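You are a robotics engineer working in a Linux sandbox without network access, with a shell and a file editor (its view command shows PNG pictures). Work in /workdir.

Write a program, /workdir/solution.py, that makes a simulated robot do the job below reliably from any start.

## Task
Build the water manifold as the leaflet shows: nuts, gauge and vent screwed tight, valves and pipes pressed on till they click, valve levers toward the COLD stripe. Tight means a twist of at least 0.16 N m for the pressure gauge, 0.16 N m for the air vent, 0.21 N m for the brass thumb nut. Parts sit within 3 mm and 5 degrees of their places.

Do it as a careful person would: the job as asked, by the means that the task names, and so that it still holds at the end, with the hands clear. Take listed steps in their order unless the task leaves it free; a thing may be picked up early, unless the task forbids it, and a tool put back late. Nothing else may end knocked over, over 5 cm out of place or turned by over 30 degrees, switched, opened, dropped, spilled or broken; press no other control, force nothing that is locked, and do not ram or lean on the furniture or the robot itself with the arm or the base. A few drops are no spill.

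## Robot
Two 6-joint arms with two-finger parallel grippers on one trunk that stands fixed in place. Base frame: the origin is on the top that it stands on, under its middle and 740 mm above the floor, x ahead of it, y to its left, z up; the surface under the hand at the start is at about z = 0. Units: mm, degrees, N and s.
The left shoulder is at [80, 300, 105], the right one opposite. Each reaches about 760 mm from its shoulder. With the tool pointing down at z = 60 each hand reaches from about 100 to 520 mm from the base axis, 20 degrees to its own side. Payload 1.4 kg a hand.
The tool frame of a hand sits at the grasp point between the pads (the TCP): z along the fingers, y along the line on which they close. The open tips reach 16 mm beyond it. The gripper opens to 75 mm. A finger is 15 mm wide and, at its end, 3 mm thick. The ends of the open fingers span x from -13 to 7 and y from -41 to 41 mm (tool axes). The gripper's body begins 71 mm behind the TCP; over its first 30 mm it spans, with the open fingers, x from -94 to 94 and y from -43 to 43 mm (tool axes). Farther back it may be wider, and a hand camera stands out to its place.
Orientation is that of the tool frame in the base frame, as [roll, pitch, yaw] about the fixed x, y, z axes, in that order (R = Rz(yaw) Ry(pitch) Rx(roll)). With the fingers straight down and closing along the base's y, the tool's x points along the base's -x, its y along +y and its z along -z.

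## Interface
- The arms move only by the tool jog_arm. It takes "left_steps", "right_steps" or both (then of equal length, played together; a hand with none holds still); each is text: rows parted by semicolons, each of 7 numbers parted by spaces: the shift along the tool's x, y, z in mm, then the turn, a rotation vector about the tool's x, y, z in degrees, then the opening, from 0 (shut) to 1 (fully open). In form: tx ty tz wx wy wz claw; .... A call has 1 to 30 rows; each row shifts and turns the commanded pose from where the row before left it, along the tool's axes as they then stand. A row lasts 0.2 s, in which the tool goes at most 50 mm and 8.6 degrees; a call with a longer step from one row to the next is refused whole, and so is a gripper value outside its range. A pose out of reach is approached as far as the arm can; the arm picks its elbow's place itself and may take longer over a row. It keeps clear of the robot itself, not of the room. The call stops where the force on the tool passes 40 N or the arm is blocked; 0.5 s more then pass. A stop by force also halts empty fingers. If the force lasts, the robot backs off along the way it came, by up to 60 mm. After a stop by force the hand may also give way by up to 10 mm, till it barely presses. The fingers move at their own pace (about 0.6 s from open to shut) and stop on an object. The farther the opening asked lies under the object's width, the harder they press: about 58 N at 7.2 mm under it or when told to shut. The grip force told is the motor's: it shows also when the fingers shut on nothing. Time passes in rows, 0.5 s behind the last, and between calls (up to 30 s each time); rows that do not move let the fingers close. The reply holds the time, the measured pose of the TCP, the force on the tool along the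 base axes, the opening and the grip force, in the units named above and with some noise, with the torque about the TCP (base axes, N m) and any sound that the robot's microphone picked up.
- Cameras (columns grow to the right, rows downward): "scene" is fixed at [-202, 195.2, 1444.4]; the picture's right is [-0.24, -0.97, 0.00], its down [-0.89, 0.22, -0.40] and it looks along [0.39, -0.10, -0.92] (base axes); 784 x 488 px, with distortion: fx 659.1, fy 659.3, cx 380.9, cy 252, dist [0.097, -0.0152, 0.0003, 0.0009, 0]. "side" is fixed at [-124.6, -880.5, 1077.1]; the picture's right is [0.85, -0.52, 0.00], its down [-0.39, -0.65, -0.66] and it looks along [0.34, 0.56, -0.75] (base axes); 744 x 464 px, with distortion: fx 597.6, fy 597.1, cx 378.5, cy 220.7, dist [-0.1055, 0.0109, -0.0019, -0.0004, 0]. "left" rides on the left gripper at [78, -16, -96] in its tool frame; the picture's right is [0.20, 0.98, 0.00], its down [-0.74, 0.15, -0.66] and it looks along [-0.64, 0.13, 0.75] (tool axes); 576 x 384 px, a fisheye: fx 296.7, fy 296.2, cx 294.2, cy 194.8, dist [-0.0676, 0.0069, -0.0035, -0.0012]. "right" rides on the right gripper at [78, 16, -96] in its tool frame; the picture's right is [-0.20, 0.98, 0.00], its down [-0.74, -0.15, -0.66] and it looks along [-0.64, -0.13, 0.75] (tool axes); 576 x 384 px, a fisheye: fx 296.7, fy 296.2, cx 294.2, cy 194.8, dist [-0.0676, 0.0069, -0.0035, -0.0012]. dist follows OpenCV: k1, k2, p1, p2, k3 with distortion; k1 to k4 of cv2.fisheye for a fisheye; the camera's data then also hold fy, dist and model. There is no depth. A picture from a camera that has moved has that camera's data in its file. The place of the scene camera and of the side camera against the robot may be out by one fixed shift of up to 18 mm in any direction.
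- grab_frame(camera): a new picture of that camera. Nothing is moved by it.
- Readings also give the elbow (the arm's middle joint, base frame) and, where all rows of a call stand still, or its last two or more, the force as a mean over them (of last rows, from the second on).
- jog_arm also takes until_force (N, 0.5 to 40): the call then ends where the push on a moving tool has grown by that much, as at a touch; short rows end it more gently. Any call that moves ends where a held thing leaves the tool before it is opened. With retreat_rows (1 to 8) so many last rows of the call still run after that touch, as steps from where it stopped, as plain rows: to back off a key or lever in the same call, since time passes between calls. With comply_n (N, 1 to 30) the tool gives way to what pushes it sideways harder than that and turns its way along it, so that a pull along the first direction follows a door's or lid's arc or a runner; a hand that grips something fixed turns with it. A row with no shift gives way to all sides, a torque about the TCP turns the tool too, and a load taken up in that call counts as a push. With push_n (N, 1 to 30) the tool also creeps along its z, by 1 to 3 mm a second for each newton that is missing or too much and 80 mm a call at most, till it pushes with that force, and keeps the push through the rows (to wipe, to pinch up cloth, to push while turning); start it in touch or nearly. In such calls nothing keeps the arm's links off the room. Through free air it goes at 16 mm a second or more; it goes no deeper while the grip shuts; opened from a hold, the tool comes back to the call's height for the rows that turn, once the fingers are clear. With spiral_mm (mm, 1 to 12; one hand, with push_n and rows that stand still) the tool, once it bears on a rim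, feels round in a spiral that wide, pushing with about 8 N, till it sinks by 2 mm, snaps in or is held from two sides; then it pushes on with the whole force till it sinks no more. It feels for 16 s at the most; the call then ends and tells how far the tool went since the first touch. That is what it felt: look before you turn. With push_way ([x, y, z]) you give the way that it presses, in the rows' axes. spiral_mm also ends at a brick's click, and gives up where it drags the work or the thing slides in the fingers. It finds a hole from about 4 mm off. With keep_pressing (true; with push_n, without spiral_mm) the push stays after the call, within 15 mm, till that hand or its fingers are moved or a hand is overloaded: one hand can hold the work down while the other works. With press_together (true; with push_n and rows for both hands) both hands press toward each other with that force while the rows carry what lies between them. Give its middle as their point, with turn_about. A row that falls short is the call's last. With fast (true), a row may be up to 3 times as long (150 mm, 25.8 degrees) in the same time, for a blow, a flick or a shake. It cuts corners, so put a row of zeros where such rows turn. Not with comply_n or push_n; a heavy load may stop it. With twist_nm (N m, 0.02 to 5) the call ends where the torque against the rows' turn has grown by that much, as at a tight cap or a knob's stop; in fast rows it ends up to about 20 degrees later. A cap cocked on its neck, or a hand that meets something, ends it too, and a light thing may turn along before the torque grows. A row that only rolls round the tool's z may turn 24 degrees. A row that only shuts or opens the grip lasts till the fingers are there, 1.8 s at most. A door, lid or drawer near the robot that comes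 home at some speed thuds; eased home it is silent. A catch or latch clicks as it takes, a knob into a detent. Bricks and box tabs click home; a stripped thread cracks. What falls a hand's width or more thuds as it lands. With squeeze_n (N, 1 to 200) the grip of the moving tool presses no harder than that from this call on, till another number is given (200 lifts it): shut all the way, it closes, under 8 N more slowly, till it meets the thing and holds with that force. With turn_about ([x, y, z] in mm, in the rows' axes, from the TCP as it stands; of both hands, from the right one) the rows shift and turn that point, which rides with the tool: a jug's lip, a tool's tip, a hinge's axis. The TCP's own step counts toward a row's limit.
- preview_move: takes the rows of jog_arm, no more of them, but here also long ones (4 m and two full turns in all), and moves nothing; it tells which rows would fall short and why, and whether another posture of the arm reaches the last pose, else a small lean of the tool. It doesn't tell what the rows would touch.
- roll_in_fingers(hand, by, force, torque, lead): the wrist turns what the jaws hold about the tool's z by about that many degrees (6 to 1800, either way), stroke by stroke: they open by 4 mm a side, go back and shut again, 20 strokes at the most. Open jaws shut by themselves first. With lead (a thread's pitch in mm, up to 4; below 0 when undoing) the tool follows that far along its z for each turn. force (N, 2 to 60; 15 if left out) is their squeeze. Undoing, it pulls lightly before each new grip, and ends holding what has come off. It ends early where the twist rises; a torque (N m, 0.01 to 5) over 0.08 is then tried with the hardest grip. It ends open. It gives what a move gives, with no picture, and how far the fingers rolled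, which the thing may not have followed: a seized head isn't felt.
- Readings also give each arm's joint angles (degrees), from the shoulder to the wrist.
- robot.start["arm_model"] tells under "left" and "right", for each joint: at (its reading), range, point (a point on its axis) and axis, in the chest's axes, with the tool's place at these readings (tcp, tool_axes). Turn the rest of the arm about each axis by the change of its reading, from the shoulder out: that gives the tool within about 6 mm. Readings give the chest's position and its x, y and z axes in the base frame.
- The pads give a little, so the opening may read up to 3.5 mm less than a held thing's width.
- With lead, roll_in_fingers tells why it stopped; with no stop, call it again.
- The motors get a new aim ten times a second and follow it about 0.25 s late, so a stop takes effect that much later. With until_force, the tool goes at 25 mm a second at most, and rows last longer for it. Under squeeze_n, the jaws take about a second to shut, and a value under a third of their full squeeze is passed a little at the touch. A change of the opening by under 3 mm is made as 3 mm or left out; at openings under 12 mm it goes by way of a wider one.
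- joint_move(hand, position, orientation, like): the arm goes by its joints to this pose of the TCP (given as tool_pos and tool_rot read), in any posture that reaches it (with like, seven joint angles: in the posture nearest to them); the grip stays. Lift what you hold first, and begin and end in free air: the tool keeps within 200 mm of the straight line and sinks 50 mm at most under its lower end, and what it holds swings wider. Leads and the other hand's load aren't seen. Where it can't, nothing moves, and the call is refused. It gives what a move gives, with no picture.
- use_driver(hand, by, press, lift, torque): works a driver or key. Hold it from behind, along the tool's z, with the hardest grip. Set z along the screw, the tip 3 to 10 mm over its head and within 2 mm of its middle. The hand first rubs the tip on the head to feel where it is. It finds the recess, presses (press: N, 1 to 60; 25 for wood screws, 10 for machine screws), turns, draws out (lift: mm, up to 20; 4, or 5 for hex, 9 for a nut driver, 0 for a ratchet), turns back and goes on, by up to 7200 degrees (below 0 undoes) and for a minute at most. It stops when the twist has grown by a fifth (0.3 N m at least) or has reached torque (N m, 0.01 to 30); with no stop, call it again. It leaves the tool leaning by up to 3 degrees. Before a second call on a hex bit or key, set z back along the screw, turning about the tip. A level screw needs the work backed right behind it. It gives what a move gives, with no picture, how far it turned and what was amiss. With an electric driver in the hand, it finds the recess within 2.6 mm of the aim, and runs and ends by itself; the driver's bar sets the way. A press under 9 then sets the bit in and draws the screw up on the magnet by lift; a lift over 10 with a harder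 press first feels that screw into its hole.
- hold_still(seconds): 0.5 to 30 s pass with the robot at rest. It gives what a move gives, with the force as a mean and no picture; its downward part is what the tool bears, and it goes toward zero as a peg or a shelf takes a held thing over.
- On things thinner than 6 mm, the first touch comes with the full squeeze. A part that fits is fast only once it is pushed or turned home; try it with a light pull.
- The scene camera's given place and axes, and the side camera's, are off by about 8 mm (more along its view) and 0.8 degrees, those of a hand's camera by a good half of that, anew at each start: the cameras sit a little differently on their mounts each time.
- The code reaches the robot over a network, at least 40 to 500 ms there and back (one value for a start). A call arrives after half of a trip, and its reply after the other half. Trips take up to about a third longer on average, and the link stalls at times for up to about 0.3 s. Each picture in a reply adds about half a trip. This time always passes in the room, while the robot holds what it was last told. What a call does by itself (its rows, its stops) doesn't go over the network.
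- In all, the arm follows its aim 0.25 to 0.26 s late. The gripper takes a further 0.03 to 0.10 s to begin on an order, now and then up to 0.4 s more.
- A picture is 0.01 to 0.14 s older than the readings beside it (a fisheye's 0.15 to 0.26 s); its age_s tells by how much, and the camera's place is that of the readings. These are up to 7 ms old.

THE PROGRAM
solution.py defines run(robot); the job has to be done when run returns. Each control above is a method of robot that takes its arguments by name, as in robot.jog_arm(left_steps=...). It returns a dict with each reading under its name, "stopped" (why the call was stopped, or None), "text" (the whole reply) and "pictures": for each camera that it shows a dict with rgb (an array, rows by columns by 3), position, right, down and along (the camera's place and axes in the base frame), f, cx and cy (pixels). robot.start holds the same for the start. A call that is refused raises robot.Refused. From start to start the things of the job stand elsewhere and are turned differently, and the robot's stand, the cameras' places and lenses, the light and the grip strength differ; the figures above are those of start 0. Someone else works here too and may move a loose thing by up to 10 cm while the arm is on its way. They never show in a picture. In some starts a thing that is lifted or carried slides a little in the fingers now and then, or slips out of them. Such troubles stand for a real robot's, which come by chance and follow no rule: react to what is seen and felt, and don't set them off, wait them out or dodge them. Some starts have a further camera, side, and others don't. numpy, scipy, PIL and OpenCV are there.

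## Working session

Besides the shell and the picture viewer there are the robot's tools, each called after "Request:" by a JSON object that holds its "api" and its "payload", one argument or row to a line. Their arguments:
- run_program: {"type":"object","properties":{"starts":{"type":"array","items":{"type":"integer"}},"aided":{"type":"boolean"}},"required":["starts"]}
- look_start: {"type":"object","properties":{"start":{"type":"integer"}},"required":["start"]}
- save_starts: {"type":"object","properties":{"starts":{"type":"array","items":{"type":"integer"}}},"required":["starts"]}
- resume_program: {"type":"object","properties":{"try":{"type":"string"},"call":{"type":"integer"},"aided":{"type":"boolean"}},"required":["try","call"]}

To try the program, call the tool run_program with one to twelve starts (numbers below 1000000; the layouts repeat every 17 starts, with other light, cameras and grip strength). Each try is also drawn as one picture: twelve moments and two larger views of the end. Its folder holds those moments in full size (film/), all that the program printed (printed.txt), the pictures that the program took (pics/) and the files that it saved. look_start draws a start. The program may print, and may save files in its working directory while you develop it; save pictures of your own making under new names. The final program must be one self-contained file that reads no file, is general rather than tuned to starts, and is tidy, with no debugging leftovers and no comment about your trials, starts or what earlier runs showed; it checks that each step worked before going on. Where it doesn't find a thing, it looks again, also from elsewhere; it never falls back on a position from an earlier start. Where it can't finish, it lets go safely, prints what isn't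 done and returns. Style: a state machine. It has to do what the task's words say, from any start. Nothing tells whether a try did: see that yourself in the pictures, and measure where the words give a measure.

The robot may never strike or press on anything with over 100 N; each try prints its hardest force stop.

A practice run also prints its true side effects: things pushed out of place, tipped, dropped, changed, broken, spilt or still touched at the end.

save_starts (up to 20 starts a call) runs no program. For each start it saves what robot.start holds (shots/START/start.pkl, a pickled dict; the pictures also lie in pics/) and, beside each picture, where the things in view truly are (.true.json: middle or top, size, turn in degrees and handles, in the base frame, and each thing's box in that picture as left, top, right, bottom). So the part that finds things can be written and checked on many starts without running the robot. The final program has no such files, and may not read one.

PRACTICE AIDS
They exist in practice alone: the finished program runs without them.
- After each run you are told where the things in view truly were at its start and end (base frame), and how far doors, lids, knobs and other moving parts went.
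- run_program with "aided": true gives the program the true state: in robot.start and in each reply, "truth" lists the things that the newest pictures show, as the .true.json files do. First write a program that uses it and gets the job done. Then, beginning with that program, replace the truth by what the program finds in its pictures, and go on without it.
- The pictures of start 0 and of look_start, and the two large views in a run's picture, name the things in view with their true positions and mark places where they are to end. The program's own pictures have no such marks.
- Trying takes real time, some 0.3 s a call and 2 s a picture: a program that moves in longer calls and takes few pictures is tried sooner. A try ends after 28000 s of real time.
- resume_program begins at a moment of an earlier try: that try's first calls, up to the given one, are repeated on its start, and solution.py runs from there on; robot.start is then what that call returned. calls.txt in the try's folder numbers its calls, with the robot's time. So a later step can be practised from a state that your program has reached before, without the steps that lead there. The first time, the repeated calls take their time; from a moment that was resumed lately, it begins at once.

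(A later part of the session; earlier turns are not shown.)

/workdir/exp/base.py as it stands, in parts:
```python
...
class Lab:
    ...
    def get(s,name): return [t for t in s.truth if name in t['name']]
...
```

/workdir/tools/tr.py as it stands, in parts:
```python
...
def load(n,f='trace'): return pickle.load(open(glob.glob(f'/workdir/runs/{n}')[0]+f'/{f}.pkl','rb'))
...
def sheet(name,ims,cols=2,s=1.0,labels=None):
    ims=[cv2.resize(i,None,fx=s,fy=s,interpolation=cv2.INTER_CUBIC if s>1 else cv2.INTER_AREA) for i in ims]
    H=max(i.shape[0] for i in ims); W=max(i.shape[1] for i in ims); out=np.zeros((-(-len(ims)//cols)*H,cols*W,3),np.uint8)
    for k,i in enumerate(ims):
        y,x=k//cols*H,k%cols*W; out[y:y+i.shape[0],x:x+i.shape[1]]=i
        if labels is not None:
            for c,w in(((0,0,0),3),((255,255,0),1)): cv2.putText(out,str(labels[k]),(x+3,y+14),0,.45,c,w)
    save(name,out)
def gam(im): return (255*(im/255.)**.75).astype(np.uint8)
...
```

```bash
cd /workdir && cat src/03_vision.py src/04_parts.py
```

```text
# ------------------------------------------------------------------------------------ vision

WOOD, GREY, BLACK, RED, BLUE, BRASS, COPPER = range(7)


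def sigmoid(x):
    return 1 / (1 + np.exp(np.clip(-x, -30, 30)))


def wood_tone(pictures):
    """The table's tint and brightness, against which all colours are judged."""
    small = [cv2.GaussianBlur(rgb, (0, 0), 1.5)[::4, ::4].reshape(-1, 3) for rgb in pictures]
    r, g, b = np.log(np.vstack(small).astype(np.float32) + 4).T
    warmth = 0.5 * (r - g) - 0.86 * (b - g)
    wood = (g > 3.9) & (warmth > 0.17) & (warmth < 0.55) & (r - g < 0.35)
    return np.median(np.c_[r - g, b - g, g][wood if wood.any() else slice(None)], 0)


def classify(rgb, tone):
    """For each pixel, how likely each of the seven colours is."""
    r, g, b = np.moveaxis(np.log(cv2.GaussianBlur(rgb.astype(np.float32), (0, 0), 0.6) + 4), -1, 0)
    u, v, light = r - g - tone[0], b - g - tone[1], g - tone[2]
    cool, hue = -0.5 * u + 0.86 * v, np.degrees(np.arctan2(-v, u))
    warm = sigmoid((np.maximum(np.maximum(u, -v), 0.75 * (u - v)) - 0.25) / 0.04)
    red, brass = sigmoid((26 - hue) / 4), sigmoid((hue - 63) / 3)
    blue = (1 - warm) * sigmoid((cool - 0.52) / 0.06)
    dark = sigmoid((-0.5 - light) / 0.1)
    rest = 1 - warm - blue
    neutral = rest * sigmoid((cool - 0.1 + 0.05 * dark) / 0.025)
    return np.stack([rest - neutral, neutral * (1 - dark), neutral * dark, warm * red, blue,
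                     warm * brass, warm * (1 - red) * (1 - brass)], -1)


def sample(image, uv):
    """Bilinear values of an image at a two-dimensional array of pixel places."""
    uv = uv.astype(np.float32)
    return cv2.remap(image, uv[..., 0], uv[..., 1], cv2.INTER_LINEAR,
                     borderMode=cv2.BORDER_REPLICATE)


def given_pose(picture):
    u, _, v = np.linalg.svd(np.array([picture[k] for k in ("right", "down", "along")]).T)
    T = shift(*picture["position"])
    T[:3, :3] = u @ v
    return T


class View:
    """A picture with its lens, its pose and the bodies that hide things in it."""

    def __init__(self, picture, pose, tone):
        self.rgb, self.pose, self.cover = picture["rgb"], pose, []
        self.focal = np.array([picture["f"], picture.get("fy", picture["f"])])
        self.centre = np.array([picture["cx"], picture["cy"]])
        self.fisheye = picture.get("model") == "fisheye"
        self.dist = np.array(picture.get("dist", [0] * 5), float)
        self.set_colours(classify(self.rgb, tone))

    def set_colours(self, chances):
        self.chances = (255 * chances + 0.5).clip(0, 255).astype(np.uint8)
        self.layers = [np.ascontiguousarray(c) for c in np.split(self.chances, [4], -1)]

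    @property
    def eye(self):
        return self.pose[:3, 3]

    def pixel(self, X):
        """Pixel places of points in the camera's frame."""
        x, y, z, k = X[..., 0], X[..., 1], X[..., 2], self.dist
        if self.fisheye:
            r = np.hypot(x, y) + 1e-9
            t = np.arctan2(r, z)
            s = np.minimum(t * t, 2.0)
            gain = t * (1 + s * (k[0] + s * (k[1] + s * (k[2] + s * k[3])))) / r
            return np.stack([x * gain, y * gain], -1) * self.focal + self.centre
        x, y = x / np.maximum(z, 1e-3), y / np.maximum(z, 1e-3)
        s = np.minimum(x * x + y * y, 2.0)
        gain = 1 + s * (k[0] + s * (k[1] + s * k[4]))
        return np.stack([x * gain + 2 * k[2] * x * y + k[3] * (s + 2 * x * x),
                         y * gain + 2 * k[3] * x * y + k[2] * (s + 2 * y * y)],
                        -1) * self.focal + self.centre

    def project(self, points):
        return self.pixel(apply(inv(self.pose), points))

    def rays(self, uv):
        """World directions through pixel places."""
        m, k = (np.asarray(uv, float) - self.centre) / self.focal, self.dist
        if self.fisheye:
            t = d = norm(m)[..., None] + 1e-9
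            for _ in range(8):
                s = np.minimum(t * t, 2.0)
                t = d / (1 + s * (k[0] + s * (k[1] + s * (k[2] + s * k[3]))))
            X = np.concatenate([m / d * np.sin(t), np.cos(t)], -1)
        else:
            X = np.concatenate([m, np.ones_like(m[..., :1])], -1)
            for _ in range(12):
                X[..., :2] += (uv - self.pixel(X)) / self.focal
        return unit(X) @ self.pose[:3, :3].T

    def on_level(self, uv, z):
        d = self.rays(uv)
        return self.eye + d * ((z - self.eye[2]) / np.minimum(d[..., 2], -0.02))[..., None]

    def inside(self, uv, pad=3):
        height, width = self.rgb.shape[:2]
        ok = ((uv > pad) & (uv < np.array([width, height]) - 1 - pad)).all(-1)
        return ok & (norm(uv - self.centre) < 281 - pad) if self.fisheye else ok

    def colours(self, uv):
        return np.concatenate([sample(layer, uv) for layer in self.layers], -1) / np.float32(255)

    def mask(self, bodies, grow=0):
        """The pixels that some bodies cover."""
        out = np.zeros(self.rgb.shape[:2], np.uint8)
        for solids, T in bodies:
            seen = inv(self.pose) @ T
            for solid in solids:
                for piece in solid.pieces:
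                    X = apply(seen, piece)
                    X = X[X[:, 2] > 0.1 * norm(X)]
                    if len(X) > 2:
                        corners = cv2.convexHull(self.pixel(X).round().astype(np.int32))
                        cv2.fillConvexPoly(out, corners, 1)
        return cv2.dilate(out, np.ones((2 * grow + 1,) * 2, np.uint8)) > 0

    def edges(self, uv, outline, reach):
        """How far along its normal each outline point's edge lies, and how clear that edge is."""
        normal, rows = outline.normal, np.arange(len(uv))
        stride, width = max(1.0, reach / 10), 3
        half = int(np.ceil(reach / stride))
        along = (np.arange(-half - width, half + width) + 0.5) * stride
        chance = self.colours(uv[:, None] + normal[:, None] * along[:, None])
        inner = chance[rows, :, outline.inner]
        outer = np.where(outline.outer[:, None] < 0, 1 - inner,
                         0.7 * chance[rows, :, outline.outer] + 0.3 * (1 - inner))
        total = np.pad(np.cumsum(inner - outer, 1), ((0, 0), (1, 0)))
        step = (2 * total[:, width:-width] - total[:, :-2 * width] - total[:, 2 * width:]) / (2 * width)
        offsets = np.arange(-half, half + 1) * stride
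        best = np.argmax(step * np.exp(-0.5 * (offsets / reach) ** 2), 1)
        offset, clarity = offsets[best], np.clip(step[rows, best], 0, 1)
        if stride > 1:
            return offset, clarity
        along = offset[:, None] + np.arange(-3.5, 3.6, 0.5)
        shade = sample(self.rgb, uv[:, None] + normal[:, None] * along[..., None]).astype(float)
        change = shade[:, -5:].mean(1) - shade[:, :5].mean(1)
        profile = (shade * unit(change)[:, None]).sum(2)
        slope = profile[:, 3:] - profile[:, :-3]
        j = 2 + np.argmax(slope[:, 2:-2], 1)
        before, peak, after = slope[rows, j - 1], slope[rows, j], slope[rows, j + 1]
        fine = np.clip(0.5 * (before - after) / np.minimum(before - 2 * peak + after, -1e-6), -1, 1)
        contrast = norm(change) ** 2
        return offset + (j + fine) * 0.5 - 2.75, clarity * contrast / (contrast + 225)


class Solid:
    """A convex piece of one colour. Only traced pieces give edges to look for."""

    def __init__(self, points, colour, traced=True):
        hull = ConvexHull(points)
        P = self.points = hull.points
        self.colour, self.traced = colour, traced
        _, first, face = np.unique(np.round(hull.equations, 4) + 0.0, axis=0,
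                                   return_index=True, return_inverse=True)
        self.planes, self.triangles = hull.equations[first], P[hull.simplices]
        self.normals = hull.equations[:, :3]
        edges = np.array([(*np.delete(hull.simplices[i], k), face[i], face[j])
                          for i, near in enumerate(hull.neighbors) for k, j in enumerate(near)
                          if face[i] < face[j]])
        self.ends, self.faces = edges[:, :2], edges[:, 2:]
        self.middle = (P.min(0) + P.max(0)) / 2
        self.radius = norm(P - self.middle).max()
        self.pieces = self.cut(40.0)

    def cut(self, length):
        """The corners of slices no longer than the given length."""
        axis = np.ptp(self.points, axis=0).argmax()
        low, high = self.points[:, axis].min(), self.points[:, axis].max()
        count = int(np.ceil((high - low) / length))
        if count == 1:
            return [self.points]
        a, b = self.points[self.ends[:, 0]], self.points[self.ends[:, 1]]
        span = (b - a)[:, axis] + 1e-9
        pieces = []
        for start, end in itertools.pairwise(np.linspace(low, high, count + 1)):
            t = np.clip((np.array([[start], [end]]) - a[:, axis]) / span, 0, 1)
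            P = (a + (b - a) * t[..., None]).reshape(-1, 3)
            P = P[(P[:, axis] > start - 1e-3) & (P[:, axis] < end + 1e-3)]
            pieces.append(np.unique(P.round(2), axis=0))
        return pieces


def box(x, y, z, colour, traced=True):
    return Solid(grid(x, y, z), colour, traced)


def drum(width, z, colour, at=np.eye(4), sides=20, phase=0.0, traced=True):
    """A cylinder along z, or a cone if two widths are given."""
    widths = np.broadcast_to(width, 2) * (1.008 if sides > 8 else 1.0)
    points = np.vstack([ring(w / 2, level, sides, phase=phase) for w, level in zip(widths, z)])
    return Solid(apply(at, points), colour, traced)


def cast(bodies, eye, rays):
    """Depth, colour and body number of what each ray hits first."""
    depth, colour, owner = np.full(len(rays), 1e9), np.full(len(rays), -1), np.full(len(rays), -1)
    for number, (solids, T) in enumerate(bodies):
        origin, d = (eye - T[:3, 3]) @ T[:3, :3], rays @ T[:3, :3]
        middles = np.array([s.middle for s in solids]) - origin
        spare = norm(middles) ** 2 - np.array([s.radius for s in solids]) ** 2
        near = (middles @ d.T > np.sqrt(np.maximum(spare, 0))[:, None]) | (spare < 0)[:, None]
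        for k in np.flatnonzero(near.any(1)):
            planes, i = solids[k].planes, np.flatnonzero(near[k])
            slope = planes[:, :3] @ d[i].T
            t = -(planes[:, :3] @ origin + planes[:, 3])[:, None] / np.where(
                np.abs(slope) < 1e-12, 1e-12, slope)
            leaving = slope > -1e-12
            enter, leave = np.where(leaving, -1e9, t).max(0), np.where(leaving, t, 1e9).min(0)
            hit = (enter < leave) & (enter > 0) & (enter < depth[i])
            depth[i[hit]], colour[i[hit]], owner[i[hit]] = enter[hit], solids[k].colour, number
    return depth, colour, owner


@dataclass
class Outline:
    """Points of a body where two colours meet in a view, with their normals in the picture."""
    points: np.ndarray
    normal: np.ndarray
    inner: np.ndarray
    outer: np.ndarray


def trace(view, solids, T, others, spacing):
    seen = inv(view.pose) @ T
    eye = inv(seen)[:3, 3]
    ends, owner = [], []
    for k, solid in enumerate(solids):
        if solid.traced:
            front = (solid.planes[:, :3] @ eye + solid.planes[:, 3] > 0)[solid.faces]
            ends.append(solid.points[solid.ends[front[:, 0] != front[:, 1]]])
            owner += [k] * len(ends[-1])
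    a, b = np.moveaxis(np.vstack(ends), 1, 0)
    counts = np.radians(angle_between(a - eye, b - eye)) * view.focal[0] / spacing
    starts = np.r_[0, np.cumsum(counts)]
    marks = np.arange(0.5, starts[-1])
    edge = np.searchsorted(starts, marks) - 1
    P = a[edge] + (b - a)[edge] * ((marks - starts[edge]) / counts[edge])[:, None]
    X = apply(seen, P)
    uv = view.pixel(X)
    ok = view.inside(uv) & (X[:, 2] > 5)
    P, uv, depth, along, owner = P[ok], uv[ok], norm(X[ok]), (b - a)[edge[ok]], np.array(owner, int)[edge[ok]]
    out = unit(np.cross(P - eye, along))
    out *= np.sign(((P - np.array([s.middle for s in solids])[owner]) * out).sum(1))[:, None]
    normal = unit((view.pixel(apply(seen, P + along * 1e-3)) - uv)[:, ::-1] * [1, -1])
    normal *= np.sign(((view.pixel(apply(seen, P + out * 0.1)) - uv) * normal).sum(1))[:, None]
    pixel_size = (depth / view.focal[0])[:, None]
    rays = unit(np.vstack([P + out * pixel_size * k - eye for k in (-0.15, -1.6, 0.9, 2.2)]))
    hits = cast([(solids, T), *view.cover, *others], view.eye, rays @ T[:3, :3].T)
    far, colour, body = (h.reshape(4, -1) for h in hits)
    inner = np.array([s.colour for s in solids])[owner]
    ok = ((body[0] == 0) & (far[0] > depth - 4) & (colour[0] == inner) & (colour[1] == inner)
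          & (colour[2] != inner) & (colour[3] == colour[2]))
    return Outline(P[ok], normal[ok], inner[ok], colour[2][ok])


def outline_slopes(view, T, outline):
    """Pixel places of an outline, and how its points move along their normals with the pose."""
    seen = inv(view.pose) @ T
    X = apply(seen, outline.points)
    uv = view.pixel(X)
    G = np.stack([((view.pixel(X + 0.01 * seen[:3, k]) - uv) * outline.normal).sum(1) * 100
                  for k in range(3)], 1)
    return uv, np.c_[G, np.radians(np.cross(outline.points, G))]


@dataclass
class Fit:
    """A fitted pose, what the picture tells about it, and the share of edges that were found."""
    pose: np.ndarray
    information: np.ndarray
    score: float = 0.0
    count: int = 0


def belief(T, place, angle, axes=np.eye(4)):
    """The information matrix of spreads that are given along the axes of another pose."""
    R = np.kron(np.eye(2), axes[:3, :3].T @ T[:3, :3])
    spreads = np.r_[np.broadcast_to(place, 3), np.broadcast_to(angle, 3)]
    return R.T @ np.diag(spreads ** -2.0) @ R


def fit(view, solids, T, prior, others=(), reaches=(8, 4, 2), anchor=None):
    """Moves a body from pose T until its outline lies on the picture's edges."""
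    anchor = T if anchor is None else anchor
    for reach in reaches:
        outline = trace(view, solids, T, others, 4.5 if reach > 5 else 3.0)
        if len(outline.points) < 8:
            return Fit(T, np.zeros((6, 6)))
        for _ in range(2):
            uv, J = outline_slopes(view, T, outline)
            offset, clarity = view.edges(uv, outline, reach)
            clarity, x, away = clarity * (clarity > 0.15), np.zeros(6), untwist(inv(anchor) @ T)
            for scale in reach * np.array([0.6, 0.4, 0.25, 0.25]):
                weight = clarity / ((1 + ((offset - J @ x) / scale) ** 2) * max(1.0, scale)) ** 2
                information = (J.T * weight) @ J
                x = np.linalg.solve(information + prior, J.T @ (weight * offset) - prior @ away)
            T = T @ twist(x)
    found = np.minimum(2 * clarity, 1) * np.exp(-0.5 * ((offset - J @ x) / 0.9) ** 2)
    return Fit(T, information, float(found.mean()), len(found))


# ------------------------------------------------------------------------------------- parts

ALONG_X, ALONG_Y = turn("y", 90), turn("x", -90)
SADDLE_X, BAR_Y, BAR_Z = 128.0, 37.5, 13.0


def plate_solids():
    """The plate's x runs toward the inlets and its y toward the HOT stripe."""
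    solids = [box((-169.5, 169.5), (-77.8, 77.8), (2, 3), GREY),
              box((-95, 95), (59.1, 75), (3, 3.3), RED),
              box((-95, 95), (-75, -59.1), (3, 3.3), BLUE)]
    for x in (-SADDLE_X, SADDLE_X):
        def prism(section):
            return Solid([(x + dx, y, z) for dx in (-10.9, 10.9) for y, z in section], BLACK)

        solids += [box((x - 10.9, x + 10.9), (-61.8, 61.8), (3, BAR_Z), BLACK),
                   prism([(s * y, z) for s in (-1, 1) for y, z in ((23.6, 13), (23.6, 33), (19.6, 37))]),
                   drum(8, (37, 67), GREY, shift(x))]
        for s in (-1, 1):
            post = (51.4, 13), (51.4, 33), (55.5, 37), (61.8, 37), (61.8, 13)
            solids.append(prism([(s * y, z) for y, z in post]))
            solids += [box((x + k * 12, x + k * 15.8), (s * 56.3, s * 61.8), (27, 46.7), BLACK)
                       for k in (-1, 1)]
    return solids


FINGER_SECTIONS = ((16, 5.0, 5.8, -4.0, 0.0, 2.8), (12.5, 8.5, 5.6, -9.6, 0.2, 3.8),
                   (-8.4, 10.3, 5.4, -27.7, 0.8, 7.5), (-21.2, 6.0, 5.6, -39.7, 1.8, 12.3),
                   (-48, 6.1, 5.5, -63.9, 3.5, 23.8), (-62, 8.0, 7.5, -70.0, 3.5, 45.0))


def finger_corners(opening, s):
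    """The four corners of each section of one finger, in the tool's frame."""
    return np.array([[(front, s * (opening / 2 + inner), z), (edge, s * (opening / 2 + outer), z),
                      (back, s * (opening / 2 + inner + 2), z), (back, s * (opening / 2 + inner), z)]
                     for z, front, edge, back, inner, outer in FINGER_SECTIONS])


@functools.cache
def gripper_solids(opening):
    solids = [box((-94, 2), (-48, 48), (-100, -60), BLACK, traced=False)]
    for s in (-1, 1):
        solids += [Solid(np.vstack(pair), BLACK, traced=k < 4)
                   for k, pair in enumerate(itertools.pairwise(finger_corners(opening, s)))]
    return solids
```

```bash
cd /workdir && cat src/05_terrain.py src/06_hand.py
```

```text
# ------------------------------------------------------------------- obstacles and free paths

CELL = 2.5
CORNER = np.array([-250.0, -1100.0])
MAP_SHAPE = (440, 840)
TALL = 2000.0
TIGHT, NEAR, WIDE, ROOMY = range(4)
MARGINS = (2.5, 7.5, 15.0, 45.0)
HEADROOM = (1.5, 1.5, 10.0, 35.0)
PARKED = np.array([0.0, -35.0, 95.0, -15.0, 90.0, 0.0])
BODY_POINTS = np.vstack([
    grid((-84, -58, -32, -4), (-38, -13, 13, 38), (-70,)), grid((-84, -4), (-38, 38), (-90,)),
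    ring(20, -110, 6, (-44, 0)), ring(20, -145, 6, (-44, 0)),
    grid((0, 25, 50), (0,), (-105,)), grid((76, 94), (-22, 0, 22), (-100, -114))])


def cells(xy):
    """Row and column of places in the maps."""
    index = ((xy - CORNER) / CELL + 0.5).astype(np.int32)
    return (np.clip(index[..., 0], 0, MAP_SHAPE[0] - 1), np.clip(index[..., 1], 0, MAP_SHAPE[1] - 1))


def map_places():
    return np.moveaxis(np.indices(MAP_SHAPE), 0, -1) * CELL + CORNER


def grown(heights, by):
    square, cross = np.ones((3, 3), np.uint8), cv2.getStructuringElement(cv2.MORPH_CROSS, (3, 3))
    for k in range(round(by / CELL)):
        heights = cv2.dilate(heights, square if k % 2 else cross)
    return heights


def height_map(bodies):
    pieces = [apply(T, piece) for solids, T in bodies for solid in solids for piece in solid.pieces]
    heights = np.zeros(MAP_SHAPE, np.float32)
    for P in sorted(pieces, key=lambda P: P[:, 2].max()):
        corners = ((P[:, 1::-1] - CORNER[::-1]) / CELL).round().astype(np.int32)
        cv2.fillConvexPoly(heights, cv2.convexHull(corners), max(float(P[:, 2].max()), 0.0))
    return heights


@functools.cache
def finger_points(opening):
    """Points all over both fingers, close enough together that no part fits between them."""
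    points = []
    for s in (-1, 1):
        corners = finger_corners(opening, s)
        for a, b, count in zip(corners, corners[1:], (1, 2, 1, 2, 2)):
            for section in np.linspace(a, b, count, endpoint=False):
                front, edge, back, _ = section
                steps = int(norm(edge - back) / 13) + 2
                points += [front, *np.linspace(edge, back, steps)]
        points += list(np.linspace(*corners[-1, 1:3], 5))
    return np.array(points)


class Terrain:
    """How high everything stands that one arm has to keep clear of."""

    def __init__(self, heights, arm):
        self.arm, self.maps = arm, []
        heights = heights.copy()
        self.add_column(heights, shoulder(-arm.side), 65)
        self.add_column(heights, (-15, 0), 55)
        self.links = grown(heights, MARGINS[ROOMY])
        self.add_column(heights, shoulder(arm.side), 55, 380.0)
        for before, now in itertools.pairwise((0,) + MARGINS[:ROOMY]):
            heights = grown(heights, now - before)
            self.maps.append(heights)
        self.maps.append(self.links)

    @staticmethod
    def add_column(heights, place, radius, top=TALL):
        row, column = cells(np.asarray(place, float)[:2])
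        cv2.circle(heights, (int(column), int(row)), round(radius / CELL), top, -1)

    def clear(self, points, level):
        floor = self.maps[level][cells(points[..., :2])] + HEADROOM[level]
        return (points[..., 2] >= floor).all(-1)

    def admits(self, q, opening, level, load=None):
        """Which of many postures leave room for the arm, its fingers and the points it carries."""
        ok = margin(q) > 1.0
        frames = self.arm.frames(q[ok])
        elbow, wrist, roll, tool = frames[2], frames[3], frames[5], frames[6] @ self.arm.tip
        links = np.concatenate([apply(elbow, [(0, 0, 0), (-60, 0, 80), (-60, 0, 160)]),
                                apply(wrist, [(0, 0, 0)]), apply(roll, [(0, 0, 0)])], -2)
        free = self.clear(links, ROOMY) & self.clear(apply(tool, BODY_POINTS), WIDE)
        points = finger_points(opening) if load is None else np.vstack([finger_points(opening), load])
        free[free] = self.clear(apply(tool[free], points), level)
        ok[ok] = free
        return ok


def raised(q, by, drawn_in=0.0):
    """The posture with the shoulder leaned back, which lifts the hand."""
    lifted = q + np.array([0, -by - drawn_in, drawn_in, 0, 0, 0])
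    return np.clip(lifted, LIMITS[:, 0] + 3, LIMITS[:, 1] - 3) if by or drawn_in else q


JOINT_SWEEP = np.array([8.0, 8.0, 7.0, 4.5, 3.5, 3.0])


def travel_cost(a, b):
    return norm((a - b) * JOINT_SWEEP)


def find_path(terrain, start, goal, opening, load=None):
    """Joint waypoints from start to goal, or None. Margins narrow only close to both ends."""
    known = {}

    def free(a, b):
        key = (a.tobytes(), b.tobytes())
        if key not in known:
            q = np.linspace(a, b, int(travel_cost(a, b) / 12) + 2)
            away = np.minimum(travel_cost(q, start), travel_cost(q, goal))
            known[key] = all(terrain.admits(q[(away > low) & (away <= high)], opening, level, load).all()
                             for low, high, level in ((70, 1e9, WIDE), (35, 70, NEAR), (12, 35, TIGHT)))
        return known[key]

    def cost(path):
        return sum(travel_cost(a, b) for a, b in itertools.pairwise(path))

    lifts = [(0, 0), (5, 0), (10, 0), (18, 0), (30, 0), (45, 0), (12, 20), (25, 35)]
    exits = [q for q in (raised(start, *lift) for lift in lifts) if free(start, q)]
    entries = [q for q in (raised(goal, *lift) for lift in lifts) if free(q, goal)]
    paths = [[start, a, b, goal] for a in exits for b in entries]
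    for path in sorted(paths, key=cost):
        if free(path[1], path[2]):
            return path
    chance = np.random.default_rng(len(known))
    stops = np.clip(raised((start + goal) / 2, 25) + chance.normal(0, 1, (400, 6)) * [30, 25, 30, 30, 30, 60],
                    LIMITS[:, 0] + 3, LIMITS[:, 1] - 3)
    stops = stops[terrain.admits(stops, opening, WIDE, load)]
    for stop in sorted(stops, key=lambda q: cost([start, q, goal]))[:60]:
        before = next((a for a in exits if free(a, stop)), None)
        after = None if before is None else next((b for b in entries if free(stop, b)), None)
        if after is not None:
            return [start, before, stop, after, goal]
    return None


# ------------------------------------------------------------------------------------- hands

FULL_OPENING = 75.0
FRICTION_LAG = np.array([0.33, 0.65, 0.7, 0.5, 0.48, 0.52])


class Setback(Exception):
    """A step did not come off; the state machine looks again and starts that part anew."""


class Hand:
    """One arm with its gripper and camera."""

    def __init__(self, robot, name):
        self.robot, self.name, self.side = robot, name, SIDE[name]
        self.arm, self.opening, self.slack = Arm(self.side), FULL_OPENING, 0.0
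        self.reply = robot.start
        self.aim = self.read_pose()
        self.q = inverse(self.side, self.aim)
        self.last_way = np.zeros(6)
        self.mount = inv(self.aim) @ given_pose(robot.start["pictures"][name])
        self.tone = wood_tone([robot.start["pictures"][name]["rgb"]])
        self.load, self.grasp = None, None

    def reading(self, what):
        return self.reply[f"{self.name}_{what}"]

    def read_pose(self):
        T = shift(*self.reading("tool_pos"))
        T[:3, :3] = Rotation.from_euler("xyz", self.reading("tool_rot"), degrees=True).as_matrix()
        return T

    @property
    def tool(self):
        return self.arm.tool(self.q, self.slack)

    @property
    def width(self):
        return float(self.reading("grip_width"))

    def note(self, reply):
        self.reply = reply
        q = inverse(self.side, self.read_pose())
        moved, self.q = q - self.q, q
        self.slack = float(np.clip(self.slack - moved[0] / Arm.PLAY[0], -1, 1))
        self.last_way = np.where(np.abs(moved) > 0.12, np.sign(moved), self.last_way)

    def rows(self, poses):
        """The text that takes the commanded pose through these read poses."""
        lines = []
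        for T in poses:
            step = np.r_[untwist(inv(self.aim) @ T), self.opening / FULL_OPENING]
            lines.append(" ".join(f"{value:.4f}" for value in step))
            self.aim = T
        return "; ".join(lines)

    def play(self, poses, **options):
        """Runs through read poses, and tells why that stopped early, if it did."""
        for first in range(0, len(poses), 30):
            steps = {f"{self.name}_steps": self.rows(poses[first:first + 30])}
            self.note(self.robot.jog_arm(**steps, **options))
            if self.reply["stopped"]:
                self.aim = self.read_pose()
                return self.reply["stopped"]
        return None

    def pause(self):
        self.note(self.robot.hold_still(seconds=0.5))

    def set_opening(self, opening, **options):
        self.opening = float(np.clip(opening, 0, FULL_OPENING))
        self.play([self.aim], **options)

    def paced(self, waypoints, mm, degrees):
        """Read poses along a joint path, one a row, gentle at both ends."""
        q = np.vstack([np.linspace(a, b, int(travel_cost(a, b) / 5) + 2)
                       for a, b in itertools.pairwise(waypoints)])
        T = forward(self.side, q)
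        step = inv(T[:-1]) @ T[1:]
        turns = np.degrees(Rotation.from_matrix(step[:, :3, :3]).magnitude())
        rows = np.r_[0, np.cumsum(np.maximum(norm(step[:, :3, 3]) / mm, turns / degrees) + 1e-9)]
        for count in itertools.count(1):
            k = np.arange(count)
            speeds = np.minimum(1, 0.33 * (1 + np.minimum(k, k[::-1])))
            if speeds.sum() >= rows[-1]:
                break
        marks = np.cumsum(speeds) * rows[-1] / speeds.sum()
        return list(forward(self.side, np.stack([np.interp(marks, rows, joint) for joint in q.T], 1)))

    def follow(self, waypoints, pace):
        """Moves along a joint path, with the end led on by what friction will hold back."""
        way = np.sign(waypoints[-1] - next(
            (q for q in waypoints[::-1] if travel_cost(q, waypoints[-1]) > 1), waypoints[-1]))
        path = [inverse(self.side, self.aim), *waypoints[1:-1], waypoints[-1] + 0.7 * way * FRICTION_LAG]
        stopped = self.play(self.paced(path, *pace), fast=pace[0] > 48)
        self.last_way = np.where(way != 0, way, self.last_way)
        if stopped:
            raise Setback(f"the {self.name} arm was stopped: {stopped}")

    def line(self, goal, mm):
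        """Read poses that take the tool straight to a world pose, with friction allowed for."""
        wanted = self.arm.exact(goal, self.slack)
        if margin(wanted) < 0:
            raise Setback(f"the {self.name} arm does not reach")
        change = wanted - self.q
        way = np.where(np.abs(change) > 0.07, np.sign(change), 0)
        lead = inverse(self.side, self.aim) - self.q
        ahead = np.where(way == self.last_way, np.maximum(way * lead, 0.5 * FRICTION_LAG),
                         way * lead + 1.7 * FRICTION_LAG)
        lead = np.where(way == 0, lead - change, way * np.minimum(ahead, 2.5))
        start, end = forward(self.side, self.q + lead), forward(self.side, wanted + lead)
        move = untwist(inv(start) @ end)
        count = int(max(norm(move[:3]) / min(mm, 35), norm(move[3:]) / 5)) + 1
        return [start @ twist(move * k / count) for k in range(1, count + 1)]

    def glide(self, goal, mm=25.0, **options):
        return self.play(self.line(goal, mm), **options)

    def settle(self, goal, within=0.7, tries=3):
        """Glides to a world pose until the tool is that close to it."""
        for _ in range(tries):
            distance, angle = gap(self.tool, goal)
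            if distance < within and angle < within:
                break
            if self.glide(goal):
                raise Setback(f"the {self.name} hand met something")

    def picture(self):
        return self.robot.grab_frame(camera=self.name)["pictures"][self.name]

    def view_of(self, picture, q, slack):
        tool = self.arm.tool(q, slack)
        view = View(picture, tool @ self.mount, self.tone)
        view.cover = [(gripper_solids(round(self.width)), tool)]
        return view

    def look(self):
        self.pause()
        return self.view_of(self.picture(), self.q, self.slack)

    def find_mount(self, pictures):
        """Places the camera on the hand by the open fingers, which stand still in its pictures."""
        self.tone = wood_tone([p["rgb"] for p in pictures])
        steady = np.mean([p["rgb"] for p in pictures], 0).astype(np.uint8)
        view = View({**pictures[0], "rgb": steady}, self.mount, self.tone)
        light = np.log(steady[..., 1] + 4.0)
        dark = sigmoid((np.percentile(light[200:300, 120:460], 30) + 0.3 - light) / 0.08)
        view.set_colours(np.eye(7)[WOOD] * (1 - dark[..., None]) + np.eye(7)[BLACK] * dark[..., None])
        fingers = fit(view, gripper_solids(75), np.eye(4), belief(np.eye(4), 4, 0.5),
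                      reaches=(20, 12, 8, 5, 3, 2, 2))
        if fingers.score > 0.6:
            self.mount = inv(fingers.pose) @ self.mount
        return fingers.score > 0.6


class Calibration:
    """A Kalman filter over the errors of both arms and the plate's place, fed with plate views."""

    def __init__(self, hands, plate):
        self.hands = hands
        self.state = np.r_[Arm.USUAL, Arm.USUAL, plate[:2, 3], heading(plate[:3, 0])]
        self.covariance = np.diag(np.r_[Arm.SPREAD, Arm.SPREAD, 50, 50, 10] ** 2)

    @staticmethod
    def plate_of(state):
        return shift(*state[24:26]) @ turn("z", state[26])

    @property
    def plate(self):
        return self.plate_of(self.state)

    def loosen(self, mm, degrees, plate=None):
        """Allows for the plate having been moved."""
        self.covariance[24:, 24:] += np.diag([mm, mm, degrees]) ** 2
        if plate is not None:
            self.state[24:] = np.r_[plate[:2, 3], heading(plate[:3, 0])]

    def update(self, hand, q, slack, view, found):
        first = 12 * self.hands.index(hand)
        used = np.r_[first:first + 12, 24:27]
        measured = inv(view.pose) @ found.pose

        def miss(state):
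            camera = Arm(hand.side, state[first:first + 12]).tool(q, slack) @ hand.mount
            return untwist(inv(self.plate_of(state)) @ camera @ measured)

        lever = np.eye(6)
        lever[:3, 3:] = np.radians(np.cross(inv(measured)[:3, 3], np.eye(3)).T)
        noise = (np.linalg.inv(found.information + np.eye(6) * 1e-4)
                 + lever @ np.diag([0.45] * 3 + [0.13] * 3) ** 2 @ lever.T)
        state, steps = self.state, np.eye(27)
        for _ in range(3):
            error, J = miss(state), np.zeros((6, 27))
            J[:, used] = np.stack([(miss(state + 0.01 * steps[k]) - error) * 100 for k in used], 1)
            spread = J @ self.covariance @ J.T + noise
            surprise = error + J @ (self.state - state)
            if surprise @ np.linalg.solve(spread, surprise) > 40:
                self.loosen(3, 1)
                spread = J @ self.covariance @ J.T + noise
            gain = self.covariance @ J.T @ np.linalg.inv(spread)
            state = self.state - gain @ surprise
        if surprise @ np.linalg.solve(spread, surprise) > 100:
            return False
        self.state, self.covariance = state, self.covariance - gain @ spread @ gain.T
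        for k, each in enumerate(self.hands):
            each.arm = Arm(each.side, state[12 * k:12 * k + 12])
        return True


def viewpoints(arm, target, distance):
    """Postures whose camera sees a point between the fingertips, and how steeply each looks down."""
    yaw, tilt, way = grid(range(-180, 180, 15), (0, 12, 24, 36, 50, 65), range(-90, 91, 30)).T
    outward = heading(np.asarray(target) - shoulder(arm.side))
    T = turn("z", outward + way) @ turn("y", 180 - tilt) @ turn("z", yaw)
    sight = T[:, :3, :3] @ unit([-0.43, 0.1 * arm.side, 0.9])
    T[:, :3, 3] = target - sight * distance - T[:, :3, :3] @ [78, -16 * arm.side, -96]
    return arm.solve(T), angle_between(sight, -UP)
```

```bash
cd /workdir && cat exp/base.py build.py tools/tr.py tools/fake.py
```

```text
import pickle, time
np.set_printoptions(precision=2,suppress=True,linewidth=170)
def tpose(t,z=0): return shift(*t['centre'][:2],z)@turn('z',t['yaw'])
def tbody(t):
    a,b,c=t['size']
    if t['tilt']>60 and 'clamp' not in t['name']: a=b=max(t['size'])
    return [box((-a/2,a/2),(-b/2,b/2),(0,t['foot_top_z'][1]),GREY)],tpose(t)
PLATE=plate_solids()
def coarse(v,T):
    g=np.array([(x,y,4.) for x in range(-90,91,10) for y in(67,-67)]); best=None
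    sh=np.c_[grid(range(-60,61,4),range(-60,61,4),[0])]
    for a in range(-8,9,2):
        c=v.colours(v.project(apply(T@turn('z',a),g)[None]+sh[:,None]))
        sc=c[:,::2,RED].sum(1)+c[:,1::2,BLUE].sum(1)-norm(sh)*.01; i=sc.argmax()
        if best is None or sc[i]>best[0]: best=(sc[i],shift(*sh[i])@T@turn('z',a))
    return best[1]
class Lab:
    def __init__(s,robot):
        s.robot=robot; s.hands=[Hand(robot,n) for n in SIDE]; s.log=[]; s.truth=robot.start['truth']
        s.cal=Calibration(s.hands,tpose(s.get('backplate')[0])); s.skip=[]
    def get(s,name): return [t for t in s.truth if name in t['name']]
    def terrain(s,h,skip=()):
        H=height_map([tbody(t) for t in s.truth if t not in skip and 'backplate' not in t['name']]+[(PLATE,s.cal.plate)])
        P=map_places(); H[(P[...,0]>560)&(np.abs(P[...,1]-s.ly)<230)]=TALL
        return Terrain(H,h.arm)
    ly=0
    def go(s,h,q,load=None,pace=(90,17),skip=()):
        p=find_path(s.terrain(h,skip),h.q,q,round(h.opening),load)
        if p is None: raise Setback('no path')
        h.follow(p,pace)
    def vp(s,h,target,dist,steep=20,head=None,far=None):
        q,st=viewpoints(h.arm,np.array(target,float),dist); ok=s.terrain(h).admits(q,75,WIDE)&(margin(q)>4)
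        if not ok.any(): return None
        q,st=q[ok],st[ok]; c=np.abs(st-steep)*8+travel_cost(q,h.q)*.1
        if head is not None:
            cam=(h.arm.frames(q)[-1]@h.mount)[:,:3,3]; c+=np.abs(wrap(heading(np.array(target)-cam)-head))*4
        return q[c.argmin()]
    def snap(s,h,tag):
        h.pause(); g=s.robot.grab_frame(camera=h.name); p=g['pictures'][h.name]; s.truth=g.get('truth') or s.truth
        s.log.append(dict(tag=tag,hand=h.name,pic=p,q=h.q,slack=h.slack,width=h.width,truth=s.truth,tool=h.tool,mount=h.mount,tone=h.tone,plate=s.cal.plate)); return p
    def calibrate(s,h):
        shots=[]
        for k,hd in enumerate((-90,-30,30,90,150)):
            out=heading(s.cal.plate[:3,3]-shoulder(h.side))
            for d in (260,340,450):
                q=s.vp(h,s.cal.plate[:3,3],d,25,out+hd)
                if q is not None: break
            if q is None: continue
            s.go(h,q); shots.append((s.snap(h,'plate'),h.q,h.slack))
        ok=h.find_mount([x[0] for x in shots]); sc=[]
        for p,q,sl in shots:
            v=h.view_of(p,q,sl); T=coarse(v,s.cal.plate); f=fit(v,PLATE,T,belief(T,30,6),reaches=(25,14,8,5,3,2,2))
            sc.append((round(f.score,2),f.score>.5 and s.cal.update(h,q,sl,v,f)))
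        print(h.name,ok,sc,s.cal.state[24:])
    def park(s,h): s.go(h,PARKED)
    def dump(s): pickle.dump(s.log,open('log.pkl','wb'))
TRACE=[]
_note=Hand.note
def note(s,reply):
    _note(s,reply); TRACE.append(dict(hand=s.name,aim=s.aim,q=s.q,r={k[len(s.name)+1:]:v for k,v in reply.items() if k.startswith(s.name)},t=reply.get('time_s'),text=reply.get('text'),stopped=reply.get('stopped')))
Hand.note=note
_dump=Lab.dump
def dump(s): _dump(s); pickle.dump(TRACE,open('trace.pkl','wb'))
Lab.dump=dump
import glob,sys
def build(extra=(),out='/workdir/solution.py'):
    s=''.join(open(f).read() for f in sorted(glob.glob('/workdir/src/[0-9]*.py'))+list(extra))
    open(out,'w').write(s)
if __name__=='__main__':
    build(out='/workdir/tools/S.py')
    if len(sys.argv)>1: build([] if sys.argv[1]=='final' else ['/workdir/exp/'+a+'.py' for a in sys.argv[1:]])
import pickle,glob,sys,numpy as np,cv2
from S import *
np.set_printoptions(precision=2,suppress=True,linewidth=190)
def load(n,f='trace'): return pickle.load(open(glob.glob(f'/workdir/runs/{n}')[0]+f'/{f}.pkl','rb'))
def extra(e): return [l for l in (e['text'] or '').split('\n') if l and not l.startswith(('left_','right_','chest','time_s')) and 'joints allow' not in l]
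def save(name,rgb): cv2.imwrite(f'/workdir/v/{name}.png',np.ascontiguousarray(rgb[...,::-1]))
def sheet(name,ims,cols=2,s=1.0,labels=None):
    ims=[cv2.resize(i,None,fx=s,fy=s,interpolation=cv2.INTER_CUBIC if s>1 else cv2.INTER_AREA) for i in ims]
    H=max(i.shape[0] for i in ims); W=max(i.shape[1] for i in ims); out=np.zeros((-(-len(ims)//cols)*H,cols*W,3),np.uint8)
    for k,i in enumerate(ims):
        y,x=k//cols*H,k%cols*W; out[y:y+i.shape[0],x:x+i.shape[1]]=i
        if labels is not None:
            for c,w in(((0,0,0),3),((255,255,0),1)): cv2.putText(out,str(labels[k]),(x+3,y+14),0,.45,c,w)
    save(name,out)
def gam(im): return (255*(im/255.)**.75).astype(np.uint8)
def over(v,bodies,s=2,crop=None,others=()):
    im=cv2.resize(gam(v.rgb),None,fx=s,fy=s,interpolation=cv2.INTER_CUBIC)
    for solids,T in bodies:
        o=trace(v,solids,T,others,2.)
        for p in v.project(apply(T,o.points)):
            x,y=((p+.5)*s-.5).round().astype(int); im[max(y-(s>2),0):y+1,max(x-(s>2),0):x+1]=(0,255,0)
    return im if crop is None else im[max(0,int(crop[1]*s)):int(crop[3]*s),max(0,int(crop[0]*s)):int(crop[2]*s)]
"kinematic stand-in for the robot, to catch plain bugs before a real try"
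import pickle,numpy as np,json,sys,importlib.util
spec=importlib.util.spec_from_file_location('sol','/workdir/solution.py'); S=importlib.util.module_from_spec(spec); sys.modules['sol']=S; spec.loader.exec_module(S)
class R:
    class Refused(Exception): pass
    def __init__(s,n):
        s.start=pickle.load(open(f'/workdir/shots/{n}/start.pkl','rb')); s.start['truth']=json.load(open(f'/workdir/shots/{n}/pics/000_scene.true.json'))['things']; s.r=dict(s.start); s.t=0; s.T={}
        for h in S.SIDE:
            T=S.shift(*s.r[h+'_tool_pos']); T[:3,:3]=S.Rotation.from_euler('xyz',s.r[h+'_tool_rot'],degrees=True).as_matrix(); s.T[h]=T
    def jog_arm(s,**k):
        for h in S.SIDE:
            if h+'_steps' in k:
                for row in k[h+'_steps'].split(';'):
                    x=np.array(row.split(),float); m=3 if k.get('fast') else 1; assert S.norm(x[:3])<=50*m and S.norm(x[3:6])<=8.6*m,x
                    s.T[h]=s.T[h]@S.twist(x[:6]); s.t+=.2
                s.r[h+'_tool_pos']=list(s.T[h][:3,3]); s.r[h+'_tool_rot']=list(S.Rotation.from_matrix(s.T[h][:3,:3]).as_euler('xyz',degrees=True))
        s.t+=.7; return dict(s.r,stopped=None,time_s=s.t)
    def hold_still(s,seconds): s.t+=seconds+.2; return dict(s.r,stopped=None)
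    def grab_frame(s,camera): return dict(pictures=s.start['pictures'])
import os,time; os.chdir('/tmp'); r=R(int(sys.argv[1])); t=time.time(); S.run(r); print('robot s',r.t,'cpu',time.time()-t)
```

View /workdir/start0/pics/000_scene.png

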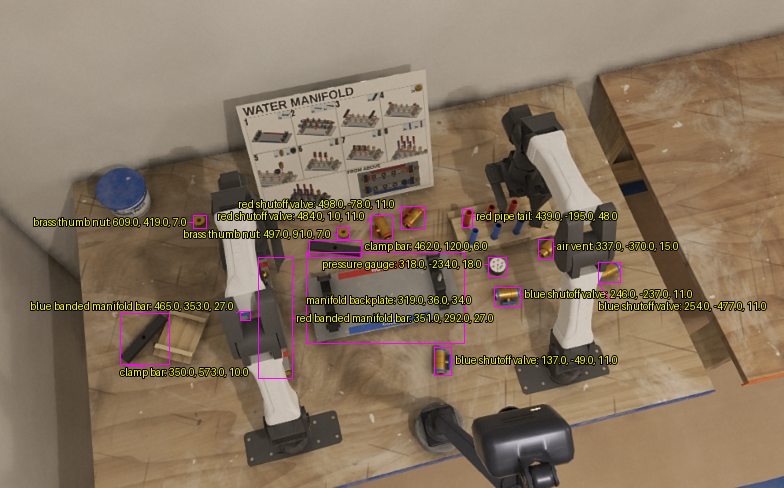

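```bash
cd /workdir && ls v start0/pics runs/008_start0 runs/008_start0/film | head -120; cat exp/fric.py exp/closeups.py; python - <<'E'
import json
for n in (0,):
    for t in json.load(open(f'shots/{n}/pics/000_scene.true.json'))['things']: print(t)
E
```

```text
runs/008_start0:
calls.txt
film
film.png
log.pkl
pics
printed.txt
solution.py
trace.pkl

runs/008_start0/film:
00_0s.png
01_6s.png
02_27s.png
03_39s.png
04_51s.png
05_64s.png
06_82s.png
07_95s.png
08_107s.png
09_120s.png
10_143s.png
11_156s.png

start0/pics:
000_left.json
000_left.png
000_right.json
000_right.png
000_scene.json
000_scene.png
000_side.json
000_side.png

v:
a.png
b.png
c.png
d.png
g0.png
g1.png
g2.png
g3.png
def run(robot):
    L=Lab(robot); rng=np.random.default_rng(int(L.truth[0]['centre'][0])); R={}
    def both(qs):
        a={h.name+'_steps':h.rows(list(forward(h.side,np.array(q)))) for h,q in zip(L.hands,qs)}
        r=robot.jog_arm(**a)
        for h in L.hands: h.note(r)
    def err(k,i,W):
        for h,w in zip(L.hands,W): R.setdefault(k,{}).setdefault(i,[]).append(np.r_[forward(h.side,h.q)[:3,3]-forward(h.side,w)[:3,3],h.q-w])
    for trial in range(5):
        for name in ('dither','run2','run4','run2s','run1'):
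            W=[np.array([10,12,84,70,90,0])+rng.uniform(-1,1,6)*[8,6,3,6,10,40] for h in L.hands]
            both([np.linspace(inverse(h.side,h.aim),w,14)[1:] for h,w in zip(L.hands,W)])
            way=np.array([1,1,1,-1,1,1.]); lead=[way*FRICTION_LAG*(0 if name=='dither' else .75) for h in L.hands]
            for it in range(3):
                if name=='dither': prof=[a*FRICTION_LAG*way for a in (2.4,-2.1,1.8,-1.6,1.4,-1.2,1,-.8,0)]
                else: prof=[-a*FRICTION_LAG*way for a in dict(run2=(4.5,4.5,2,0),run4=(4.5,4.5,3,2,1,.4,0),run2s=(4.5,0),run1=(3.2,3.2,0))[name]]
                both([[w+l+p for p in prof] for w,l in zip(W,lead)]); err(name,it,W)
                lead=[l+w-h.q for l,w,h in zip(lead,W,L.hands)]
            r=robot.hold_still(seconds=1.0)
            for h in L.hands: h.note(r)
            err(name,3,W)
    for k in R:
        print(k,[np.sqrt((np.array(R[k][i])[:,:3]**2).mean(0)).round(1).tolist() for i in range(4)],'joint mean0',np.array(R[k][0])[:,3:].mean(0),'sd2',np.array(R[k][2])[:,3:].std(0))
    L.dump()
def run(robot):
    L=Lab(robot)
    try:
        for h in L.hands: L.park(h)
        L.log.append(dict(tag='scene',pic=robot.grab_frame(camera='scene')['pictures']['scene']))
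        for h in L.hands:
            L.calibrate(h); seen={}
            for t in sorted(L.truth,key=lambda t:t['centre'][1]):
                c=np.array(t['centre'],float); k=t['name'].split()[-1]
                if c[1]*h.side<0 or 'backplate' in t['name'] or seen.get(k,0)>=(1 if k=='tail' else 2) or norm((c-shoulder(h.side))[:2])>450: continue
                seen[k]=seen.get(k,0)+1
                for hd in (-80,0,80):
                    for d in ((210,260) if k=='bar' else (160,200,240)):
                        q=L.vp(h,c,d,(45 if hd==0 else 25),heading(c-shoulder(h.side))+hd)
                        if q is not None: break
                    if q is None: continue
                    try: L.go(h,q)
                    except Setback as e: print(e); continue
                    L.snap(h,t['name'])
                    if hd==0:
                        goal=h.arm.tool(q); e=[gap(h.tool,goal)[0]]
                        for i in range(3): h.glide(goal); e.append(gap(h.tool,goal)[0])
                        for dz in (12,4,0):
                            try: h.glide(shift(z=dz)@goal)
                            except Setback: break
                            e.append(gap(h.tool,shift(z=dz)@goal)[0])
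                        if seen[k]==1: print(np.array(e).round(1))
            L.park(h)
    finally: L.dump()
{'name': 'manifold backplate', 'centre': [319.0, 36.0, 34.0], 'size': [340.0, 156.0, 67.0], 'yaw': -92.0, 'tilt': 0, 'foot_top_z': [0.0, 67.0], 'box': [306, 252, 464, 343]}
{'name': 'red banded manifold bar', 'centre': [351.0, 292.0, 27.0], 'size': [326.0, 30.0, 54.0], 'yaw': 1.0, 'tilt': 0, 'foot_top_z': [0.0, 54.0], 'box': [258, 257, 292, 378]}
{'name': 'blue banded manifold bar', 'centre': [465.0, 353.0, 27.0], 'size': [326.0, 30.0, 54.0], 'yaw': -3.0, 'tilt': 0, 'foot_top_z': [0.0, 54.0], 'box': [240, 311, 250, 320]}
{'name': 'clamp bar', 'centre': [350.0, 573.0, 10.0], 'size': [22.0, 122.0, 12.0], 'yaw': -142.0, 'tilt': 7, 'foot_top_z': [0.0, 20.0], 'box': [120, 313, 169, 364]}
{'name': 'clamp bar', 'centre': [462.0, 120.0, 6.0], 'size': [22.0, 122.0, 12.0], 'yaw': -22.0, 'tilt': 0, 'foot_top_z': [0.0, 12.0], 'box': [309, 240, 361, 257]}
{'name': 'brass thumb nut', 'centre': [609.0, 419.0, 7.0], 'size': [28.0, 28.0, 14.0], 'yaw': -86.0, 'tilt': 0, 'foot_top_z': [0.0, 14.0], 'box': [193, 215, 206, 228]}
{'name': 'brass thumb nut', 'centre': [497.0, 91.0, 7.0], 'size': [28.0, 28.0, 14.0], 'yaw': 31.0, 'tilt': 0, 'foot_top_z': [0.0, 14.0], 'box': [337, 227, 349, 239]}
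{'name': 'pressure gauge', 'centre': [318.0, -234.0, 18.0], 'size': [40.0, 40.0, 35.0], 'yaw': -51.0, 'tilt': 0, 'foot_top_z': [0.0, 35.0], 'box': [488, 257, 506, 276]}
{'name': 'air vent', 'centre': [337.0, -370.0, 15.0], 'size': [30.0, 30.0, 55.0], 'yaw': 118.0, 'tilt': 90, 'foot_top_z': [0.0, 30.0], 'box': [538, 239, 553, 259]}
{'name': 'red shutoff valve', 'centre': [484.0, 1.0, 11.0], 'size': [25.0, 38.0, 56.0], 'yaw': 99.0, 'tilt': 90, 'foot_top_z': [-5.0, 27.0], 'box': [371, 215, 392, 240]}
{'name': 'red shutoff valve', 'centre': [498.0, -78.0, 11.0], 'size': [25.0, 38.0, 56.0], 'yaw': 36.0, 'tilt': 90, 'foot_top_z': [-5.0, 27.0], 'box': [401, 206, 424, 229]}
{'name': 'red shutoff valve', 'centre': [543.0, -433.0, 11.0], 'size': [25.0, 38.0, 56.0], 'yaw': 8.0, 'tilt': 90, 'foot_top_z': [-5.0, 27.0]}
{'name': 'blue shutoff valve', 'centre': [246.0, -237.0, 11.0], 'size': [25.0, 38.0, 56.0], 'yaw': 174.0, 'tilt': 90, 'foot_top_z': [-5.0, 27.0], 'box': [494, 287, 520, 306]}
{'name': 'blue shutoff valve', 'centre': [137.0, -49.0, 11.0], 'size': [25.0, 38.0, 56.0], 'yaw': -108.0, 'tilt': 90, 'foot_top_z': [-5.0, 27.0], 'box': [434, 347, 451, 375]}
{'name': 'blue shutoff valve', 'centre': [254.0, -477.0, 11.0], 'size': [25.0, 38.0, 56.0], 'yaw': 13.0, 'tilt': 90, 'foot_top_z': [-5.0, 27.0], 'box': [598, 262, 620, 282]}
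{'name': 'red pipe tail', 'centre': [439.0, -195.0, 48.0], 'size': [16.0, 16.0, 80.0], 'yaw': -90.0, 'tilt': 0, 'foot_top_z': [8.0, 88.0], 'box': [462, 209, 472, 227]}
```

```bash
cd /workdir/tools && python - <<'E'
from tr import *
L=load('008_start0','log')
print([ (i,e['tag']) for i,e in enumerate(L)])
L4=pickle.load(open('/workdir/runs/004_start0/log.pkl','rb'))
print(type(L4), len(L4), L4[0].keys() if isinstance(L4[0],dict) else type(L4[0]))
print([e.get('tag') for e in L4] if isinstance(L4[0],dict) else '')
E
ls ../runs/004_start0/pics ../runs/003_start0/pics ../runs/002_start0/pics
```

```text
[(0, 'scene'), (1, 'plate'), (2, 'plate'), (3, 'plate'), (4, 'plate'), (5, 'plate'), (6, 'clamp bar'), (7, 'clamp bar'), (8, 'clamp bar'), (9, 'red banded manifold bar'), (10, 'red banded manifold bar'), (11, 'red banded manifold bar'), (12, 'plate'), (13, 'plate'), (14, 'plate'), (15, 'plate'), (16, 'plate'), (17, 'blue shutoff valve'), (18, 'blue shutoff valve'), (19, 'blue shutoff valve'), (20, 'air vent'), (21, 'air vent'), (22, 'air vent'), (23, 'blue shutoff valve'), (24, 'blue shutoff valve'), (25, 'blue shutoff valve'), (26, 'pressure gauge'), (27, 'pressure gauge'), (28, 'pressure gauge'), (29, 'red pipe tail'), (30, 'red pipe tail'), (31, 'red pipe tail')]
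<class 'list'> 22 dict_keys(['cam', 'tag', 'pic', 'truth', 'r', 'cmd'])
['bar', 'barside', 'barend', 'barend2', 'clamp', 'clamp2', 'plate', 'saddle', 'saddle2', 'leaflet', 'leaflet', 'leaflet', 'leaflet', 'valve', 'valve', 'valve', 'valve', 'gauge', 'vent', 'rack', 'rack', 'valves']
../runs/002_start0/pics:
000_left.json
000_left.png
000_right.json
000_right.png
000_scene.json
000_scene.png
000_side.json
000_side.png
025_left.json
025_left.png

../runs/003_start0/pics:
000_left.json
000_left.png
000_right.json
000_right.png
000_scene.json
000_scene.png
000_side.json
000_side.png
002_left.json
002_left.png
005_left.json
005_left.png
010_left.json
010_left.png
015_left.json
015_left.png

../runs/004_start0/pics:
000_left.json
000_left.png
000_right.json
000_right.png
000_scene.json
000_scene.png
000_side.json
000_side.png
002_left.json
002_left.png
005_left.json
005_left.png
009_left.json
009_left.png
014_left.json
014_left.png
020_left.json
020_left.png
025_left.json
025_left.png
030_left.json
030_left.png
035_left.json
035_left.png
038_left.json
038_left.png
042_left.json
042_left.png
047_left.json
047_left.png
052_left.json
052_left.png
056_left.json
056_left.png
063_right.json
063_right.png
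065_right.json
065_right.png
070_right.json
070_right.png
073_right.json
073_right.png
077_right.json
077_right.png
083_right.json
083_right.png
087_right.json
087_right.png
090_right.json
090_right.png
095_right.json
095_right.png
```

```bash
cd /workdir/tools && python - <<'E'
from tr import *
L4=pickle.load(open('/workdir/runs/004_start0/log.pkl','rb'))
sheet('a',[gam(L4[i]['pic']['rgb']) for i in (9,10,11,12)],2,1.5)
sheet('b',[gam(L4[i]['pic']['rgb']) for i in (1,4,7,8,13,14,17,18,19)],3,1.0)
E
```

```text
(no output)
```

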